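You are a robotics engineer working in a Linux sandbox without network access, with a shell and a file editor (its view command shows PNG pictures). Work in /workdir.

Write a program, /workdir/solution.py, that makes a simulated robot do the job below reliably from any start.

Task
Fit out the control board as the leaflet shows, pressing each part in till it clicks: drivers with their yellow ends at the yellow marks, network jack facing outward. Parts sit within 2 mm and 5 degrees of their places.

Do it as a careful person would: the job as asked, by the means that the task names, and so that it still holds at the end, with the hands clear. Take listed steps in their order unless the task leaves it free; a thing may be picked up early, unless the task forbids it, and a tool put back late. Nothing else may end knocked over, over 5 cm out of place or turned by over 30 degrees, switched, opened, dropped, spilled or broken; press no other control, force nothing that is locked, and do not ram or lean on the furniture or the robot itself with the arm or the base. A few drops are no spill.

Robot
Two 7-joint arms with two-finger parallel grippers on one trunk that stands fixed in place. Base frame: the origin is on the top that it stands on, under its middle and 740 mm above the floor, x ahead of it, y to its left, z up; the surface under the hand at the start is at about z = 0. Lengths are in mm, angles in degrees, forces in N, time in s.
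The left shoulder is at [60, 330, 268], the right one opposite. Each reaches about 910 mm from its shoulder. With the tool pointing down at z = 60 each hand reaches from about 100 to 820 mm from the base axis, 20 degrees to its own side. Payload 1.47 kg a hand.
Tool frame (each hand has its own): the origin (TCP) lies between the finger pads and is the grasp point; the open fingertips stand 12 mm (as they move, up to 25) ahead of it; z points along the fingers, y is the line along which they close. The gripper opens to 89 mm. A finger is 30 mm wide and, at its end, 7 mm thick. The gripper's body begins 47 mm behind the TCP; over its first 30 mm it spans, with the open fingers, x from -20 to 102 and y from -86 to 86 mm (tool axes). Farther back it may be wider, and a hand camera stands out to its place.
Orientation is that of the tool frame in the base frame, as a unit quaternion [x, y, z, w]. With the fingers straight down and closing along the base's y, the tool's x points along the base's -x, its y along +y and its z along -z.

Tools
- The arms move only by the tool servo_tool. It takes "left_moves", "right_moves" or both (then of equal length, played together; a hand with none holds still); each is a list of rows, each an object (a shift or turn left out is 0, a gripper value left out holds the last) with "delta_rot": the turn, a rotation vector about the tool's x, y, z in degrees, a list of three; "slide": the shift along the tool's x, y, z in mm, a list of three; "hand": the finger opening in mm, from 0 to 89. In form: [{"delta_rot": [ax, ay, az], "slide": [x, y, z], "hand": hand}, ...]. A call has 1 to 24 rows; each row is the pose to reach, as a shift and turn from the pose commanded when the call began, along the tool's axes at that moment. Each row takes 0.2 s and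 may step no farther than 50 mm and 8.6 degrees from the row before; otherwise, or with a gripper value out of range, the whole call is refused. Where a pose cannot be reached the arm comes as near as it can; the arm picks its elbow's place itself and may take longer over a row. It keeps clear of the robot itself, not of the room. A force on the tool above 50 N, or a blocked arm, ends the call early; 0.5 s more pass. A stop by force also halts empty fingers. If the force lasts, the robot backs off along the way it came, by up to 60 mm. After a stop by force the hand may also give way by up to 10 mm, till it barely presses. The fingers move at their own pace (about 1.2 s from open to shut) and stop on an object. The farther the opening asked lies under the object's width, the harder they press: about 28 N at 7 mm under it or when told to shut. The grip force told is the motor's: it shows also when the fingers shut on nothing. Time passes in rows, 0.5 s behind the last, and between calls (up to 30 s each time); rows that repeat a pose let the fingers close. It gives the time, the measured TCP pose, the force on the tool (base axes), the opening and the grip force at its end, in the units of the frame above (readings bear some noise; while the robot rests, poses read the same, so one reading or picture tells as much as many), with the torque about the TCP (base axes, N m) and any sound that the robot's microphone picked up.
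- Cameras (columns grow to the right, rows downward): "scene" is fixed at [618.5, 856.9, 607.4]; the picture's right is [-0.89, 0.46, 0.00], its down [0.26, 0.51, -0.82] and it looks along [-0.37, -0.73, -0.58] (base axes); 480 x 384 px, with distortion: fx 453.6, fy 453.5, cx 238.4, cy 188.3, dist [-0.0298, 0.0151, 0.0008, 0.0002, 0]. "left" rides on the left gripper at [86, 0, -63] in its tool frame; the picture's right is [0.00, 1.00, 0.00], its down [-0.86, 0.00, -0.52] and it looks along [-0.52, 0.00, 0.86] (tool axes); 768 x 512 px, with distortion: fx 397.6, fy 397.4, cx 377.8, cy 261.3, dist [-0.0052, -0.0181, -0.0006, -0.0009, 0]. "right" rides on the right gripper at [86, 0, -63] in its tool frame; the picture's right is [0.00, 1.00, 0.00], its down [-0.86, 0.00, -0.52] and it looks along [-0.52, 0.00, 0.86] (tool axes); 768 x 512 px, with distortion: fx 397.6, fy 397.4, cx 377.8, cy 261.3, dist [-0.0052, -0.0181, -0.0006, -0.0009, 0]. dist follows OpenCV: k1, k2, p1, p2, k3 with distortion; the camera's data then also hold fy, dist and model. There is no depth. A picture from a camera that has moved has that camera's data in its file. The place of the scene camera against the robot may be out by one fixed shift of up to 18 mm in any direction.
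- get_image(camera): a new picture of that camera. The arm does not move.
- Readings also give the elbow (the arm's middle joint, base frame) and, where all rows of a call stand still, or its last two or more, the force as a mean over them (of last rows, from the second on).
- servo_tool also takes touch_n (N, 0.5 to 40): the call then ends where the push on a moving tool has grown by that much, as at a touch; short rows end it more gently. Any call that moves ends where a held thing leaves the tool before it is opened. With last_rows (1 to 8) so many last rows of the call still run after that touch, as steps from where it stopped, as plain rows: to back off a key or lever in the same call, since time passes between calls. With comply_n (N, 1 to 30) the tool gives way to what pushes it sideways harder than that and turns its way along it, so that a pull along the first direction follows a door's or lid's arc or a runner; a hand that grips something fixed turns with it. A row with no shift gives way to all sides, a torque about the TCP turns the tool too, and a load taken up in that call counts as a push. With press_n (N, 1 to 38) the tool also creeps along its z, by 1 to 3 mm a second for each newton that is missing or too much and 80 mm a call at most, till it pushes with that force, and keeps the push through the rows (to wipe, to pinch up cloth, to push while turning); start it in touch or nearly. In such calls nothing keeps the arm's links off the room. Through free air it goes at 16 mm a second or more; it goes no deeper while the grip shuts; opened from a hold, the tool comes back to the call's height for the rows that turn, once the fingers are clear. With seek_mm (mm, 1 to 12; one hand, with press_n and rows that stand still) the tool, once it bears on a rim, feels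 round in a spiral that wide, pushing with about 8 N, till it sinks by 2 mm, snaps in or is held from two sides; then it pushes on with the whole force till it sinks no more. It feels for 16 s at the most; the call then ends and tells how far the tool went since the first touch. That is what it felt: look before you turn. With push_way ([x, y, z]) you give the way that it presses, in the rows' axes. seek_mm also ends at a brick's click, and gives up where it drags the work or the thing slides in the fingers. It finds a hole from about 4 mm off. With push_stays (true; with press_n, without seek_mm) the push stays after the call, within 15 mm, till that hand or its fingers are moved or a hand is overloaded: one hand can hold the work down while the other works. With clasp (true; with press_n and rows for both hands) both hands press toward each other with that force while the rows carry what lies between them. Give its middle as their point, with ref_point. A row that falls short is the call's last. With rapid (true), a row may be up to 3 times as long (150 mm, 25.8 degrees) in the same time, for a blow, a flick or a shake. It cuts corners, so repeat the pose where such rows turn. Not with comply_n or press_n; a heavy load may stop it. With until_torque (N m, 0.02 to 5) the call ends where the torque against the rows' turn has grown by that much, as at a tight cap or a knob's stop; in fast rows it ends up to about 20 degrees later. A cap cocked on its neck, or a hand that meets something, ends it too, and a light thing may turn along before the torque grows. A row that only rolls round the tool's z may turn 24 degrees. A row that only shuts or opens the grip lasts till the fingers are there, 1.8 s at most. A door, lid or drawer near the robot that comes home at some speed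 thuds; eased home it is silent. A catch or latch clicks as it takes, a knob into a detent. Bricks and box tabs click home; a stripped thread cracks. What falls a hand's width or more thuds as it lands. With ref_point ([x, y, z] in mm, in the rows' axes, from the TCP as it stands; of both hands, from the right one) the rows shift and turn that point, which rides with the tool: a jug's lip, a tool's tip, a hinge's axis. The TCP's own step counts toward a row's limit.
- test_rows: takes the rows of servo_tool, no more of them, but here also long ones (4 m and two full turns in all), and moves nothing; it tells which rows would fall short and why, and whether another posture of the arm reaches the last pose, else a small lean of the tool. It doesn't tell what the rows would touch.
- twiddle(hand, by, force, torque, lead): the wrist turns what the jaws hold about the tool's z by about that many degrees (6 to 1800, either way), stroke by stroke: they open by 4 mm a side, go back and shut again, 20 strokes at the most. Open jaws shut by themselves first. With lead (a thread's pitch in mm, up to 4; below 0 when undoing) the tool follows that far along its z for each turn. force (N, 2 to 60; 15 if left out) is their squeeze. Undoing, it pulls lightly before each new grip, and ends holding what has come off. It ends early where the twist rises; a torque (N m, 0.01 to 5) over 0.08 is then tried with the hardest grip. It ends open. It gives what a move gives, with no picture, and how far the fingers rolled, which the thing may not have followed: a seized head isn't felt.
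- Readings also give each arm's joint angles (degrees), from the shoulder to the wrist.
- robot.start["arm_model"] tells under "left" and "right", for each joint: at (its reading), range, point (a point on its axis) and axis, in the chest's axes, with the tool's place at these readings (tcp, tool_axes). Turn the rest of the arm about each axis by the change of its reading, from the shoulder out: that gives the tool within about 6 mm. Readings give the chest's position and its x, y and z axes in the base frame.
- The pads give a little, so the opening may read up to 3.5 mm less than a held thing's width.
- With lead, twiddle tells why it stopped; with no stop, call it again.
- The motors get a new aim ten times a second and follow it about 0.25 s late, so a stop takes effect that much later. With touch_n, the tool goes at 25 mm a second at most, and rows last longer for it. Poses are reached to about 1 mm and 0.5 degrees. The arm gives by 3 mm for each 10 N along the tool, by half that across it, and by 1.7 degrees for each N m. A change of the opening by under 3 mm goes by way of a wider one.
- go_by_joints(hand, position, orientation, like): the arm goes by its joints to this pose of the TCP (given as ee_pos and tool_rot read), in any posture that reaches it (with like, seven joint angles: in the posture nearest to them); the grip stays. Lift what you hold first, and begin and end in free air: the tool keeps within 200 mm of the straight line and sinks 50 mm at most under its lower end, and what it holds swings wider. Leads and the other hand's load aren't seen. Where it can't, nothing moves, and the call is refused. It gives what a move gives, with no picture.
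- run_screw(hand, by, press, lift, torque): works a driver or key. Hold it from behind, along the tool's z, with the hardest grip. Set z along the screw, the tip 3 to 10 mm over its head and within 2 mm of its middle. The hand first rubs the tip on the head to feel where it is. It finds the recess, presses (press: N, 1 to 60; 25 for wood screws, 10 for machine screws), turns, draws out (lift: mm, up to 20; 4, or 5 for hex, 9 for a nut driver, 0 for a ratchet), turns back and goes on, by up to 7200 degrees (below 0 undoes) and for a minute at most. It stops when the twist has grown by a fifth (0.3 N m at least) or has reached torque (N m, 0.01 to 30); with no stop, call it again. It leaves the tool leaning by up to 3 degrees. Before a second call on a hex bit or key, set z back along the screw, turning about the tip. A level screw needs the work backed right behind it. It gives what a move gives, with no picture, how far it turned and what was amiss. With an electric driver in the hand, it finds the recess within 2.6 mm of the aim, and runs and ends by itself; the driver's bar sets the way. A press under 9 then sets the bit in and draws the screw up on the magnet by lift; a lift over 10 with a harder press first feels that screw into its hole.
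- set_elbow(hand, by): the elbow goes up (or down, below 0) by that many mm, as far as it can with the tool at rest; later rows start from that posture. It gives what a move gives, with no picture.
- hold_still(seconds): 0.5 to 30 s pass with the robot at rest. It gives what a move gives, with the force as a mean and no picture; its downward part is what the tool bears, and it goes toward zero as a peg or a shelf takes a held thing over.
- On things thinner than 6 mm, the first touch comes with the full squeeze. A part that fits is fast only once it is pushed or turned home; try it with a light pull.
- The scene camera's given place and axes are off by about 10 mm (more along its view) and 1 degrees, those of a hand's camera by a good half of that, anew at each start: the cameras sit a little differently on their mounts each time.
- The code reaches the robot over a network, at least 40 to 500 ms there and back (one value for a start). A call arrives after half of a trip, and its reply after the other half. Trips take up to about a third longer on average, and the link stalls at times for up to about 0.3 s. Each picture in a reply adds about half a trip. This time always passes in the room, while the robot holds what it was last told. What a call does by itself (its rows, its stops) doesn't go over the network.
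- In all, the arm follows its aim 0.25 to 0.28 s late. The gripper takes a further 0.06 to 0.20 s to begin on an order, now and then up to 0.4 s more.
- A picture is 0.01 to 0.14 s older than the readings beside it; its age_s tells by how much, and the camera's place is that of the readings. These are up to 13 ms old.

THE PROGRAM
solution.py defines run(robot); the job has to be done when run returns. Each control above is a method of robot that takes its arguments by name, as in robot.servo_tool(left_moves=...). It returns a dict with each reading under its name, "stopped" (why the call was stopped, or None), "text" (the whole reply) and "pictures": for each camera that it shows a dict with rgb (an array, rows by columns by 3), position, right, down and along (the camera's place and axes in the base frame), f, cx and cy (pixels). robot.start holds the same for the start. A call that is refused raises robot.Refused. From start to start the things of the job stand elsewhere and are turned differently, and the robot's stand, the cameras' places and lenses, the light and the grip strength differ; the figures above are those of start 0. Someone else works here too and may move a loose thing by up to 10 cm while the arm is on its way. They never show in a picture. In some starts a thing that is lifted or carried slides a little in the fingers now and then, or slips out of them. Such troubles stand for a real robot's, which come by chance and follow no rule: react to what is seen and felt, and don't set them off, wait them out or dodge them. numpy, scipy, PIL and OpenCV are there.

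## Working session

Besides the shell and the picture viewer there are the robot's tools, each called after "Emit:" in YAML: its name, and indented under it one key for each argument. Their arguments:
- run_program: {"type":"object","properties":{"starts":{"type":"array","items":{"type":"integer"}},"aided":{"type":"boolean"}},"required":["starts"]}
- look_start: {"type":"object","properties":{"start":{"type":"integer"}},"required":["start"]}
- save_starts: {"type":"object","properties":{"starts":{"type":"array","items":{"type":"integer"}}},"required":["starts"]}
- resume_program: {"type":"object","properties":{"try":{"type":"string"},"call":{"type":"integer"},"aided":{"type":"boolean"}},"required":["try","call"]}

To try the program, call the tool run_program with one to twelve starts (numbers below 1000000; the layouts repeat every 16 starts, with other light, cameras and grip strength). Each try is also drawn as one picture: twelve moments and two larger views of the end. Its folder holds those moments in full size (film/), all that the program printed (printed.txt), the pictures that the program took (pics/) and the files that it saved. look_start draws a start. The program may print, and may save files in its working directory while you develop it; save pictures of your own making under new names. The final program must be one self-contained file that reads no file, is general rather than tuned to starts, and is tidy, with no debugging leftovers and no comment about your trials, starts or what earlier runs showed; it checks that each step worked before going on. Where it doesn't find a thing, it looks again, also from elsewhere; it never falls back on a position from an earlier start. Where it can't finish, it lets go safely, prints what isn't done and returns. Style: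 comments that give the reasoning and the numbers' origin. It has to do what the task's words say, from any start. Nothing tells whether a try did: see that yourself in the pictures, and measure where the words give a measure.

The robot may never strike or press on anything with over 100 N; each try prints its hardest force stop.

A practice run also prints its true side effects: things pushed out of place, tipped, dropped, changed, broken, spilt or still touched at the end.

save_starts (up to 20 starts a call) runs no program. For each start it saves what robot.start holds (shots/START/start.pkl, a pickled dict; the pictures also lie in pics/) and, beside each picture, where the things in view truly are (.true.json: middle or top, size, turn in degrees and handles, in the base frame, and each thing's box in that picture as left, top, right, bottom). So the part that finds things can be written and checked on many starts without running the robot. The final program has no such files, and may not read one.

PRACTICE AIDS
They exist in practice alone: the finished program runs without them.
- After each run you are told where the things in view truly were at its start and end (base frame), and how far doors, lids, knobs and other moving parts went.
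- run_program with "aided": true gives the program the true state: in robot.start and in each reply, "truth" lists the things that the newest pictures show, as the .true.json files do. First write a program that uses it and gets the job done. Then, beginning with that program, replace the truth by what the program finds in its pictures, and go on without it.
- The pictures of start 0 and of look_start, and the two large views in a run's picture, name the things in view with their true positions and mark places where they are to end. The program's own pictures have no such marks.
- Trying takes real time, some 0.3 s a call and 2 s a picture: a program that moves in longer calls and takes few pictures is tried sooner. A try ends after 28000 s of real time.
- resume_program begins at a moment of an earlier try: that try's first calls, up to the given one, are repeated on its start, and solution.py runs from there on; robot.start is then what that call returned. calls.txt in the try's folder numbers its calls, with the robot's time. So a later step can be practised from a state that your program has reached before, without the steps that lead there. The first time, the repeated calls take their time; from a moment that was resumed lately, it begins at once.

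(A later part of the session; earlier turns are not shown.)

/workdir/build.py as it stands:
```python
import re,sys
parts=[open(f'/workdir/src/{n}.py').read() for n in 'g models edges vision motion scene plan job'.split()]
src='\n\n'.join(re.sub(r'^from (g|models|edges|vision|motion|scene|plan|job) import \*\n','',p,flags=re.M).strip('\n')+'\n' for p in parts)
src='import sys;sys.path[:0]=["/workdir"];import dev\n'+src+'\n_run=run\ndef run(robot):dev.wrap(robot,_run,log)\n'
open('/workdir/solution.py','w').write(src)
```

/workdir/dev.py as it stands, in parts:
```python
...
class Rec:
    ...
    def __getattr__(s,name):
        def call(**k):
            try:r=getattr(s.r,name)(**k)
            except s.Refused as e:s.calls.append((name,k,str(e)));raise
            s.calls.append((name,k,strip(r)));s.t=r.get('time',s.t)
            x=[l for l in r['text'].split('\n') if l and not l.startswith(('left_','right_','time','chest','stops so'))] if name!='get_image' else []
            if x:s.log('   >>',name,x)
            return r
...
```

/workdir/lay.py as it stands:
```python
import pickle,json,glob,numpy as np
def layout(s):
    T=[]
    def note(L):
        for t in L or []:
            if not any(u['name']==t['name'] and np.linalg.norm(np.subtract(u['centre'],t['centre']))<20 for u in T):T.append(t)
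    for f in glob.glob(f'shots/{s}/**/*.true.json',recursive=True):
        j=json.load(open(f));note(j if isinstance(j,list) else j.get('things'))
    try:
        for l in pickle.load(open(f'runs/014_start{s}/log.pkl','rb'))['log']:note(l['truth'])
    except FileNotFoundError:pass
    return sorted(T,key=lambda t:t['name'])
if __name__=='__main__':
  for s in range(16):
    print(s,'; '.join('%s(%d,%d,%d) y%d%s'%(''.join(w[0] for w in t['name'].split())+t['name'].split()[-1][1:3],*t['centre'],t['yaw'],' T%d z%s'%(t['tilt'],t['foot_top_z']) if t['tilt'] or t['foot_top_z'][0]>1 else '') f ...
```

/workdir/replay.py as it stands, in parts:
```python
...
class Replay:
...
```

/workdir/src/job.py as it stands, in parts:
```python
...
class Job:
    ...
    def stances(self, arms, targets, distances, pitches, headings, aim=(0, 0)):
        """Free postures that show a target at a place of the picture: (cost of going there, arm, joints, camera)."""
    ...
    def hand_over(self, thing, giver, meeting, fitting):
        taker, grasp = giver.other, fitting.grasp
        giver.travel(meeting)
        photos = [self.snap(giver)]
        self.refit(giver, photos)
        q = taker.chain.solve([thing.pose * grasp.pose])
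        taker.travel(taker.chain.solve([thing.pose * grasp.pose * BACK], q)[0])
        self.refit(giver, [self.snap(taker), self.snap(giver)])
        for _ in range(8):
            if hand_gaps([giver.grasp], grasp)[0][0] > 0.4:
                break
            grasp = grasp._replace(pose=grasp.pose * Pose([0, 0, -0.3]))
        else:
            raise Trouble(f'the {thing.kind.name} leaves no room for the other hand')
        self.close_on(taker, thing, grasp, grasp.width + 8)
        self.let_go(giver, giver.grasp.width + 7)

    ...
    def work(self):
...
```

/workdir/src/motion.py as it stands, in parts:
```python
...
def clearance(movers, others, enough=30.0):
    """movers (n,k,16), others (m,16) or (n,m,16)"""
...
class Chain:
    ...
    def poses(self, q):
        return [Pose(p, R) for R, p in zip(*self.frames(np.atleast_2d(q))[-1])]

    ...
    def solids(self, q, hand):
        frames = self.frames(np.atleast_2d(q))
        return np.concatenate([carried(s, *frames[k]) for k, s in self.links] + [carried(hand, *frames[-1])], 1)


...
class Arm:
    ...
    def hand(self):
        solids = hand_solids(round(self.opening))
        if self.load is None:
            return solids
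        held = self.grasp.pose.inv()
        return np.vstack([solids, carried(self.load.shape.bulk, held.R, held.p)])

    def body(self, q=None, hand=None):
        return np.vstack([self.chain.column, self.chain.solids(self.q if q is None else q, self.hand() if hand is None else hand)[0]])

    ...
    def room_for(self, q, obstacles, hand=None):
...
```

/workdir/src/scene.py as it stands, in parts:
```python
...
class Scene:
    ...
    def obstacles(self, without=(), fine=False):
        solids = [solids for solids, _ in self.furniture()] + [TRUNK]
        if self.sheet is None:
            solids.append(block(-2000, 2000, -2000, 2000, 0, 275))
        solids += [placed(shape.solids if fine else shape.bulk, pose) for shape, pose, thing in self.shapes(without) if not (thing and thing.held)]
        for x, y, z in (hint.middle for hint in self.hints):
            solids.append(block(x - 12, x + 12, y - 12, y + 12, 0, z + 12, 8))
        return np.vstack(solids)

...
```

```bash
cd /workdir && sed -i 's/hand_gaps(\[giver.grasp\], grasp)\[0\]\[0\]/hand_gaps([giver.grasp], grasp)[0]/' src/job.py && python build.py && python -c "import solution" && python lay.py
```

```text
0 bfus(274,286,2) y57 T88 z[-1.0, 5.0]; bmdri(485,362,11) y-51; bmdri(264,372,11) y-111; bmdri(612,310,11) y-2; cblea(564,23,133) y-134; fcov(466,129,13) y66; nmod(405,165,12) y40; rfus(218,269,2) y-104 T88 z[-1.0, 5.0]; rmdri(453,208,11) y85; tblo(72,107,11) y-111; tblo(323,33,11) y110
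1 bfus(407,151,2) y-60 T88 z[-1.0, 5.0]; bmdri(452,512,11) y69; bmdri(414,321,11) y98; bmdri(578,197,11) y-42; cblea(572,1,133) y-135; fcov(293,-48,13) y-28; frac(194,88,7) y-135; nmod(454,113,12) y101; rfus(402,60,2) y98 T88 z[-1.0, 5.0]; rmdri(506,330,11) y-149; tblo(221,350,11) y-6; tblo(528,217,11) y-162
2 bfus(423,48,2) y-30 T88 z[-1.0, 5.0]; bmdri(279,417,11) y14; bmdri(269,306,11) y53; bmdri(558,325,11) y-3; cblea(572,1,133) y-135; fcov(154,239,13) y-47; frac(194,88,7) y-135; nmod(502,390,12) y-35; rfus(559,206,2) y173 T88 z[-1.0, 5.0]; rmdri(571,269,11) y-169; tblo(465,151,11) y-20; tblo(321,-4,11) y-155
3 bfus(390,11,2) y-12 T88 z[-1.0, 5.0]; bmdri(454,416,11) y-4; bmdri(502,340,11) y78; bmdri(485,290,11) y-162; cblea(561,-27,133) y-135; fcov(434,92,13) y-67; frac(194,88,7) y-135; nmod(366,547,12) y71; rfus(246,-103,2) y-67 T88 z[-1.0, 5.0]; rmdri(561,287,11) y-13; tblo(238,268,11) y-99; tblo(385,117,11) y-35
4 bfus(90,60,2) y-64 T88 z[-1.0, 5.0]; bmdri(572,487,11) y150; bmdri(327,434,11) y174; bmdri(584,366,11) y38; cblea(559,6,133) y-134; fcov(510,259,13) y81; frac(240,76,7) y-128; nmod(392,147,12) y16; rfus(192,283,2) y74 T88 z[-1.0, 5.0]; rmdri(293,371,11) y-127; rgea(-223,-202,11) y-132; tblo(278,128,8) y46 T90 z[0.0, 16.0]; tblo(359,90,11) y104
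5 bfus(218,141,18) y-117 T0 z[8.0, 27.0]; bmdri(384,237,11) y-131; bmdri(275,293,11) y-78; bmdri(509,241,11) y113; cblea(506,-64,133) y-135; fcov(351,5,13) y-55; frac(124,18,7) y-135; nmod(381,97,12) y16; rfus(277,209,18) y-68 T3 z[8.0, 28.0]; rmdri(470,176,11) y158; tblo(276,0,11) y154; tblo(337,105,7) y-51 T90 z[0.0, 13.0]
6 bfus(363,298,18) y-47 T0 z[8.0, 27.0]; bmdri(522,299,11) y112; bmdri(521,153,11) y-120; bmdri(554,221,11) y51; cblea(583,-2,133) y-136; fcov(396,104,13) y-118; frac(194,88,7) y-135; nmod(297,73,12) y51; rfus(331,320,2) y163 T88 z[-1.0, 5.0]; rmdri(474,204,11) y-90; tblo(259,322,11) y-16; tblo(246,270,11) y84
7 bfus(370,181,18) y-114 T0 z[8.0, 27.0]; bmdri(420,440,11) y69; bmdri(304,319,11) y-146; bmdri(482,314,11) y-100; cblea(520,-37,133) y-138; fcov(188,-103,13) y129; frac(124,18,7) y-135; nmod(245,405,12) y13; rfus(287,147,18) y-17 T0 z[8.0, 27.0]; rmdri(452,275,11) y-129; tblo(241,1,11) y-5; tblo(122,166,11) y-135
8 bfus(257,17,2) y-27 T88 z[-1.0, 5.0]; bmdri(453,488,11) y-58; bmdri(354,363,11) y-99; bmdri(683,360,11) y-7; cblea(565,4,133) y-134; fcov(209,190,13) y-59; frac(194,88,7) y-135; nmod(479,239,12) y-66; rfus(472,340,2) y-120 T88 z[-1.0, 5.0]; rmdri(579,259,11) y51; tblo(321,315,11) y177; tblo(338,14,11) y-31
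9 bfus(415,210,18) y-172 T0 z[8.0, 27.0]; bmdri(442,426,11) y-10; bmdri(514,322,11) y-42; bmdri(341,401,11) y-39; cblea(585,21,133) y-136; fcov(398,96,13) y48; frac(194,88,7) y-135; nmod(385,436,12) y-63; rfus(451,129,2) y9 T88 z[-1.0, 5.0]; rmdri(422,377,11) y86; rgea(-223,-202,11) y-132; tblo(76,-2,11) y-30; tblo(203,269,11) y-21
10 bfus(331,108,8) y118 T129 z[0.0, 16.0]; bmdri(660,323,11) y-11; bmdri(515,193,11) y-87; bmdri(638,237,11) y128; cblea(516,-42,133) y-139; fcov(293,323,13) y172; frac(194,88,7) y-135; nmod(527,252,12) y-127; rfus(234,159,9) y-105 T88 z[0.0, 19.0]; rmdri(529,351,11) y139; tblo(133,237,11) y43; tblo(422,66,11) y134
11 bfus(168,-113,2) y107 T88 z[-1.0, 5.0]; bmdri(402,186,11) y3; bmdri(315,334,11) y19; bmdri(419,269,11) y132; cblea(510,31,133) y-134; fcov(244,-79,13) y-82; frac(124,18,7) y-135; nmod(373,123,12) y-55; rfus(15,159,2) y-179 T88 z[-1.0, 5.0]; rmdri(334,85,11) y-89; tblo(212,-38,11) y-134; tblo(176,207,11) y106
12 bfus(169,189,2) y70 T88 z[-1.0, 5.0]; bmdri(433,381,11) y40; bmdri(359,466,11) y-64; bmdri(501,449,11) y-64; cblea(539,-35,133) y-133; fcov(207,-39,13) y-52; frac(194,88,7) y-135; nmod(516,296,12) y167; rfus(356,294,18) y-143 T0 z[8.0, 27.0]; rmdri(557,328,11) y120; tblo(429,121,11) y45; tblo(272,53,11) y-81
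13 bfus(260,-13,2) y42 T88 z[-1.0, 5.0]; bmdri(498,254,11) y1; bmdri(273,277,11) y-57; bmdri(534,215,11) y63; cblea(536,-31,133) y-136; fcov(387,49,13) y-154; frac(124,18,7) y-135; nmod(317,67,12) y135; rfus(200,31,2) y36 T88 z[-1.0, 5.0]; rmdri(472,217,11) y36; rgea(-293,-272,11) y-132; tblo(173,-88,11) y101; tblo(99,-147,11) y-10
14 bfus(484,168,2) y-174 T88 z[-1.0, 5.0]; bmdri(522,440,11) y9; bmdri(470,325,11) y-66; bmdri(535,334,11) y-147; cblea(537,-40,133) y-137; fcov(108,217,13) y9; frac(176,108,7) y-112; nmod(472,494,12) y68; rfus(191,32,2) y85 T88 z[-1.0, 5.0]; rmdri(558,256,11) y-121; tblo(428,101,11) y102; tblo(293,324,11) y107
15 bfus(238,277,2) y13 T88 z[-1.0, 5.0]; bmdri(629,331,11) y-104; bmdri(374,414,11) y38; bmdri(529,479,11) y3; cblea(539,15,133) y-132; frac(194,88,7) y-135; nmod(491,210,12) y48; rfus(295,162,18) y-28 T0 z[8.0, 27.0]; rmdri(603,274,11) y123; tblo(44,98,11) y-83
```

Emit:
run_program:
  starts: [0,3]

```text
start 0: the program crashed; ended at 3 s after 2 calls; force stops 0; side effects: none; picture: runs/018_start0/film.png
truly, at the start (base frame, mm): blue motor driver middle [485.0, 362.0, 11.0], turned -51.0 degrees; blue motor driver middle [264.0, 372.0, 11.0], turned -111.0 degrees; blue motor driver middle [612.0, 310.0, 11.0], turned -2.0 degrees; red motor driver middle [453.0, 208.0, 11.0], turned 85.0 degrees; network module middle [405.0, 165.0, 12.0], turned 40.0 degrees; red fuse middle [218.0, 269.0, 2.0], turned -104.0 degrees; blue fuse middle [274.0, 286.0, 2.0], turned 57.0 degrees; fuse cover middle [466.0, 129.0, 13.0], turned 66.0 degrees; terminal block middle [72.0, 107.0, 11.0], turned -111.0 degrees; terminal block middle [323.0, 33.0, 11.0], turned 110.0 degrees; control board leaflet middle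 [564.0, 23.0, 133.0], turned -134.0 degrees
truly, at the end (base frame, mm): blue motor driver middle [485.0, 362.0, 11.0], turned -51.0 degrees; blue motor driver middle [264.0, 372.0, 11.0], turned -111.0 degrees; blue motor driver middle [612.0, 310.0, 11.0], turned -2.0 degrees; red motor driver middle [453.0, 208.0, 11.0], turned 85.0 degrees; network module middle [405.0, 165.0, 12.0], turned 40.0 degrees; red fuse middle [218.0, 269.0, 2.0], turned -104.0 degrees; blue fuse middle [274.0, 286.0, 2.0], turned 57.0 degrees; fuse cover middle [466.0, 129.0, 13.0], turned 66.0 degrees; terminal block middle [72.0, 107.0, 11.0], turned -111.0 degrees; terminal block middle [323.0, 33.0, 11.0], turned 110.0 degrees; control board leaflet middle [564.0, 23.0, 133.0], turned -134.0 degrees; fuse rack middle [194.0, 88.0, 7.0], turned -135.0 degrees
Traceback (most recent call last):
  File "solution.py", line 1629, in run
    def run(robot):dev.wrap(robot,_run,log)
                   ~~~~~~~~^^^^^^^^^^^^^^^^
  File "/workdir/dev.py", line 23, in wrap
    try:main(R)
        ~~~~^^^
  File "solution.py", line 1626, in run
    Job(robot).work()
    ~~~~~~~~~~~~~~~^^
  File "solution.py", line 1607, in work
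    self.get_bearings()
    ~~~~~~~~~~~~~~~~~^^
  File "solution.py", line 1378, in get_bearings
    photos.append(self.look_at(np.array(target), 480, [photo for _, photo in photos], self.arms[:1]))
                  ~~~~~~~~~~~~^^^^^^^^^^^^^^^^^^^^^^^^^^^^^^^^^^^^^^^^^^^^^^^^^^^^^^^^^^^^^^^^^^^^^^
  File "solution.py", line 1357, in look_at
    return self.visit([(cost + 3 * hidden(ring, camera.p, solids).mean() + 9 * hidden(ring, camera.p, self.blockers(arm, q)).mean(), arm, q, camera)
           ~~~~~~~~~~^^^^^^^^^^^^^^^^^^^^^^^^^^^^^^^^^^^^^^^^^^^^^^^^^^^^^^^^^^^^^^^^^^^^^^^^^^^^^^^^^^^^^^^^^^^^^^^^^^^^^^^^^^^^^^^^^^^^^^^^^^^^^^^
  File "solution.py", line 1346, in visit
    raise NoWay('no view of the place can be had')
<run_path>.NoWay: no view of the place can be had

start 3: the program crashed; ended at 3 s after 2 calls; force stops 0; side effects: none; picture: runs/018_start3/film.png
truly, at the start (base frame, mm): blue motor driver middle [454.0, 416.0, 11.0], turned -4.0 degrees; blue motor driver middle [502.0, 340.0, 11.0], turned 78.0 degrees; blue motor driver middle [485.0, 290.0, 11.0], turned -162.0 degrees; red motor driver middle [561.0, 287.0, 11.0], turned -13.0 degrees; network module middle [366.0, 547.0, 12.0], turned 71.0 degrees; red fuse middle [246.0, -103.0, 2.0], turned -67.0 degrees; blue fuse middle [390.0, 11.0, 2.0], turned -12.0 degrees; fuse cover middle [434.0, 92.0, 13.0], turned -67.0 degrees; terminal block middle [238.0, 268.0, 11.0], turned -99.0 degrees; terminal block middle [385.0, 117.0, 11.0], turned -35.0 degrees; control board leaflet middle [561.0, -27.0, 133.0], turned -135.0 degrees; fuse rack middle [194.0, 88.0, 7.0], turned -135.0 degrees
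truly, at the end (base frame, mm): blue motor driver middle [454.0, 416.0, 11.0], turned -4.0 degrees; blue motor driver middle [502.0, 340.0, 11.0], turned 78.0 degrees; blue motor driver middle [485.0, 290.0, 11.0], turned -162.0 degrees; red motor driver middle [561.0, 287.0, 11.0], turned -13.0 degrees; network module middle [366.0, 547.0, 12.0], turned 71.0 degrees; red fuse middle [246.0, -103.0, 2.0], turned -67.0 degrees; blue fuse middle [390.0, 11.0, 2.0], turned -12.0 degrees; fuse cover middle [434.0, 92.0, 13.0], turned -67.0 degrees; terminal block middle [238.0, 268.0, 11.0], turned -99.0 degrees; terminal block middle [385.0, 117.0, 11.0], turned -35.0 degrees; control board leaflet middle [561.0, -27.0, 133.0], turned -135.0 degrees; fuse rack middle [194.0, 88.0, 7.0], turned -135.0 degrees
Traceback (most recent call last):
  File "solution.py", line 1629, in run
    def run(robot):dev.wrap(robot,_run,log)
                   ~~~~~~~~^^^^^^^^^^^^^^^^
  File "/workdir/dev.py", line 23, in wrap
    try:main(R)
        ~~~~^^^
  File "solution.py", line 1626, in run
    Job(robot).work()
    ~~~~~~~~~~~~~~~^^
  File "solution.py", line 1607, in work
    self.get_bearings()
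    ~~~~~~~~~~~~~~~~~^^
  File "solution.py", line 1378, in get_bearings
    photos.append(self.look_at(np.array(target), 480, [photo for _, photo in photos], self.arms[:1]))
                  ~~~~~~~~~~~~^^^^^^^^^^^^^^^^^^^^^^^^^^^^^^^^^^^^^^^^^^^^^^^^^^^^^^^^^^^^^^^^^^^^^^
  File "solution.py", line 1357, in look_at
    return self.visit([(cost + 3 * hidden(ring, camera.p, solids).mean() + 9 * hidden(ring, camera.p, self.blockers(arm, q)).mean(), arm, q, camera)
           ~~~~~~~~~~^^^^^^^^^^^^^^^^^^^^^^^^^^^^^^^^^^^^^^^^^^^^^^^^^^^^^^^^^^^^^^^^^^^^^^^^^^^^^^^^^^^^^^^^^^^^^^^^^^^^^^^^^^^^^^^^^^^^^^^^^^^^^^^
  File "solution.py", line 1346, in visit
    raise NoWay('no view of the place can be had')
<run_path>.NoWay: no view of the place can be had
```

```bash
cd /workdir && cat runs/018_start0/log.txt | head -20; cat runs/018_start0/calls.txt | cut -c1-200; cat > t1.py <<'E'
from replay import *
import job
from job import *
R=Replay('runs/018_start0');J=Job(R)
try:J.work()
except Exception as e:print(repr(e))
for a in J.arms:
    print(a.side,a.pose,np.degrees(a.q), a.room_for(a.q,np.vstack([J.scene.obstacles(),a.other.body(),LOW])), a.chain.poses(a.parking), a.room_for(a.parking,np.vstack([J.scene.obstacles(),a.other.body(),LOW])))
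    for n,o in (('obs',J.scene.obstacles()),('other',a.other.body()),('otherp',a.other.body(a.other.parking))):
        for q in (a.q,a.parking):
            print(n,[round(clearance(s[None,None],o,100)[0]) for s in a.chain.solids(q,a.hand())[0]])
st=J.stances(J.arms[:1],[np.array((330,180,0))],(480,650),(-25,-10,0,12),15);print(len(st))
E
python t1.py
```

```text
   1.3 #1    >> servo_tool ["left joints allow a turn about the tool's z of: [360.0, -20.0]"]
   3.0 #2    >> servo_tool ["right joints allow a turn about the tool's z of: [310.0, -40.0]"]
   3.0 #2 Traceback (most recent call last):
  File "/workdir/dev.py", line 23, in wrap
    try:main(R)
        ~~~~^^^
  File "solution.py", line 1626, in run
    Job(robot).work()
    ~~~~~~~~~~~~~~~^^
  File "solution.py", line 1607, in work
    self.get_bearings()
    ~~~~~~~~~~~~~~~~~^^
  File "solution.py", line 1378, in get_bearings
    photos.append(self.look_at(np.array(target), 480, [photo for _, photo in photos], self.arms[:1]))
                  ~~~~~~~~~~~~^^^^^^^^^^^^^^^^^^^^^^^^^^^^^^^^^^^^^^^^^^^^^^^^^^^^^^^^^^^^^^^^^^^^^^
  File "solution.py", line 1357, in look_at
    return self.visit([(cost + 3 * hidden(ring, camera.p, solids).mean() + 9 * hidden(ring, camera.p, self.blockers(arm, q)).mean(), arm, q, camera)
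           ~~~~~~~~~~^^^^^^^^^^^^^^^^^^^^^^^^^^^^^^^^^^^^^^^^^^^^^^^^^^^^^^^^^^^^^^^^^^^^^^^^^^^^^^^^^^^^^^^^^^^^^^^^^^^^^^^^^^^^^^^^^^^^^^^^^^^^^^^
                       for cost, arm, q, camera in sorted(stances, key=lambda stance: stance[0])[:80]])
                       ^^^^^^^^^^^^^^^^^^^^^^^^^^^^^^^^^^^^^^^^^^^^^^^^^^^^^^^^^^^^^^^^^^^^^^^^^^^^^^^^
1 1.3 s servo_tool
2 3.0 s servo_tool
NoWay('no view of the place can be had')
left [420.1 482.3 359. ] [180.    0.3 179.9] [-29.1 -17.    5.2 112.9   1.5  83.8 155.7] [-67.] [[330.3 715.8 391.7] [  55.   -0. -180.]] [-67.]
obs [-67, -64, 100, 100, 100, 100, 58, 63, 72, 58, 63, 72, 84, 84, 100, 100, 100, 100]
obs [-67, -64, 100, 100, 100, 100, 92, 97, 100, 92, 97, 100, 100, 100, 100, 100, 100, 100]
other [100, 100, 100, 100, 100, 100, 100, 100, 100, 100, 100, 100, 100, 100, 100, 100, 100, 100]
other [100, 100, 100, 100, 100, 100, 100, 100, 100, 100, 100, 100, 100, 100, 100, 100, 100, 100]
otherp [100, 100, 100, 100, 100, 100, 100, 100, 100, 100, 100, 100, 100, 100, 100, 100, 100, 100]
otherp [100, 100, 100, 100, 100, 100, 100, 100, 100, 100, 100, 100, 100, 100, 100, 100, 100, 100]
right [456.7  70.1 359.7] [180.    0.1 179.8] [  32.9   19.4   16.5   71.1   -5.4   90.  -131.5] [-67.] [[ 282.2 -174.5  391.5] [ 35.   0. 180.]] [-67.]
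obs [-67, -64, 100, 100, 100, 100, 59, 64, 73, 60, 65, 74, 85, 86, 100, 100, 100, 100]
obs [-67, -64, 100, 100, 100, 100, 91, 96, 100, 91, 96, 100, 100, 100, 100, 100, 100, 100]
other [100, 100, 100, 100, 100, 100, 100, 100, 100, 100, 100, 100, 100, 100, 100, 100, 100, 100]
other [100, 100, 100, 100, 100, 100, 100, 100, 100, 100, 100, 100, 100, 100, 100, 100, 100, 100]
otherp [100, 100, 100, 100, 100, 100, 100, 100, 100, 100, 100, 100, 100, 100, 100, 100, 100, 100]
otherp [100, 100, 100, 100, 100, 100, 100, 100, 100, 100, 100, 100, 100, 100, 100, 100, 100, 100]
0
```

```bash
cd /workdir && sed -i 's/solids.append(block(-2000, 2000, -2000, 2000, 0, 275))/solids.append(block(230, 2000, -2000, 2000, 0, 275))/' src/scene.py && python t1.py 2>&1 | head -3; sed -i "s/'stops so'))\]/'stops so','left joints allow','right joints allow'))]/" dev.py; python build.py
```

```text
Traceback (most recent call last):
  File "/workdir/t1.py", line 5, in <module>
    try:J.work()
```

```bash
cd /workdir && grep -n "2000, 0, 275" src/scene.py solution.py; grep -n "joints allow" dev.py; python t1.py 2>&1 | tail -4; ls runs | tail -3
```

```text
src/scene.py:105:            solids.append(block(230, 2000, -2000, 2000, 0, 275))
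solution.py:894:            solids.append(block(230, 2000, -2000, 2000, 0, 275))
16:            x=[l for l in r['text'].split('\n') if l and not l.startswith(('left_','right_','time','chest','stops so','left joints allow','right joints allow'))] if name!='get_image' else []
  File "/workdir/replay.py", line 13, in call
    if s.n>=s.stop:raise End('end')
                   ^^^^^^^^^^^^^^^^
replay.End: end
017_start2
018_start0
018_start3
```

Emit:
run_program:
  starts: [0,3]

```text
start 0: the program ran to its end; ended at 937 s after 555 calls; force stops 0; side effects: none; picture: runs/019_start0/film.png
truly, at the start (base frame, mm): blue motor driver middle [485.0, 362.0, 11.0], turned -51.0 degrees; blue motor driver middle [264.0, 372.0, 11.0], turned -111.0 degrees; blue motor driver middle [612.0, 310.0, 11.0], turned -2.0 degrees; red motor driver middle [453.0, 208.0, 11.0], turned 85.0 degrees; network module middle [405.0, 165.0, 12.0], turned 40.0 degrees; red fuse middle [218.0, 269.0, 2.0], turned -104.0 degrees; blue fuse middle [274.0, 286.0, 2.0], turned 57.0 degrees; fuse cover middle [466.0, 129.0, 13.0], turned 66.0 degrees; terminal block middle [72.0, 107.0, 11.0], turned -111.0 degrees; terminal block middle [323.0, 33.0, 11.0], turned 110.0 degrees; control board leaflet middle [564.0, 23.0, 133.0], turned -134.0 degrees
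truly, at the end (base frame, mm): blue motor driver middle [368.0, 200.0, 29.0], turned -135.0 degrees; blue motor driver middle [411.0, 243.0, 29.0], turned -135.0 degrees; blue motor driver middle [390.0, 221.0, 29.0], turned -135.0 degrees; red motor driver middle [347.0, 179.0, 29.0], turned -135.0 degrees; network module middle [341.0, 243.0, 29.0], turned -135.0 degrees; red fuse middle [382.0, 287.0, 29.0], turned -135.0 degrees; blue fuse middle [368.0, 273.0, 29.0], turned -135.0 degrees; fuse cover middle [375.0, 280.0, 29.0], turned -135.0 degrees; terminal block middle [284.0, 198.0, 28.0], turned -135.0 degrees; terminal block middle [397.0, 93.0, 11.0], turned 122.0 degrees

start 3: the program ran to its end; ended at 831 s after 585 calls; force stops 0; side effects: none; picture: runs/019_start3/film.png
truly, at the start (base frame, mm): blue motor driver middle [454.0, 416.0, 11.0], turned -4.0 degrees; blue motor driver middle [502.0, 340.0, 11.0], turned 78.0 degrees; blue motor driver middle [485.0, 290.0, 11.0], turned -162.0 degrees; red motor driver middle [561.0, 287.0, 11.0], turned -13.0 degrees; network module middle [366.0, 547.0, 12.0], turned 71.0 degrees; red fuse middle [246.0, -103.0, 2.0], turned -67.0 degrees; blue fuse middle [390.0, 11.0, 2.0], turned -12.0 degrees; fuse cover middle [434.0, 92.0, 13.0], turned -67.0 degrees; terminal block middle [238.0, 268.0, 11.0], turned -99.0 degrees; terminal block middle [385.0, 117.0, 11.0], turned -35.0 degrees; control board leaflet middle [561.0, -27.0, 133.0], turned -135.0 degrees; fuse rack middle [194.0, 88.0, 7.0], turned -135.0 degrees
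truly, at the end (base frame, mm): blue motor driver middle [368.0, 200.0, 29.0], turned -135.0 degrees; blue motor driver middle [390.0, 221.0, 29.0], turned -135.0 degrees; blue motor driver middle [411.0, 243.0, 29.0], turned -135.0 degrees; red motor driver middle [347.0, 179.0, 29.0], turned -135.0 degrees; network module middle [341.0, 243.0, 30.0], turned -135.0 degrees; red fuse middle [288.0, 23.0, 2.0], turned -41.0 degrees; blue fuse middle [367.0, 273.0, 28.0], turned 46.0 degrees; fuse cover middle [434.0, 92.0, 13.0], turned -67.0 degrees; terminal block middle [238.0, 268.0, 11.0], turned -99.0 degrees; terminal block middle [385.0, 117.0, 11.0], turned -35.0 degrees; control board leaflet middle [561.0, -27.0, 133.0], turned -135.0 degrees
not done red fuse
```

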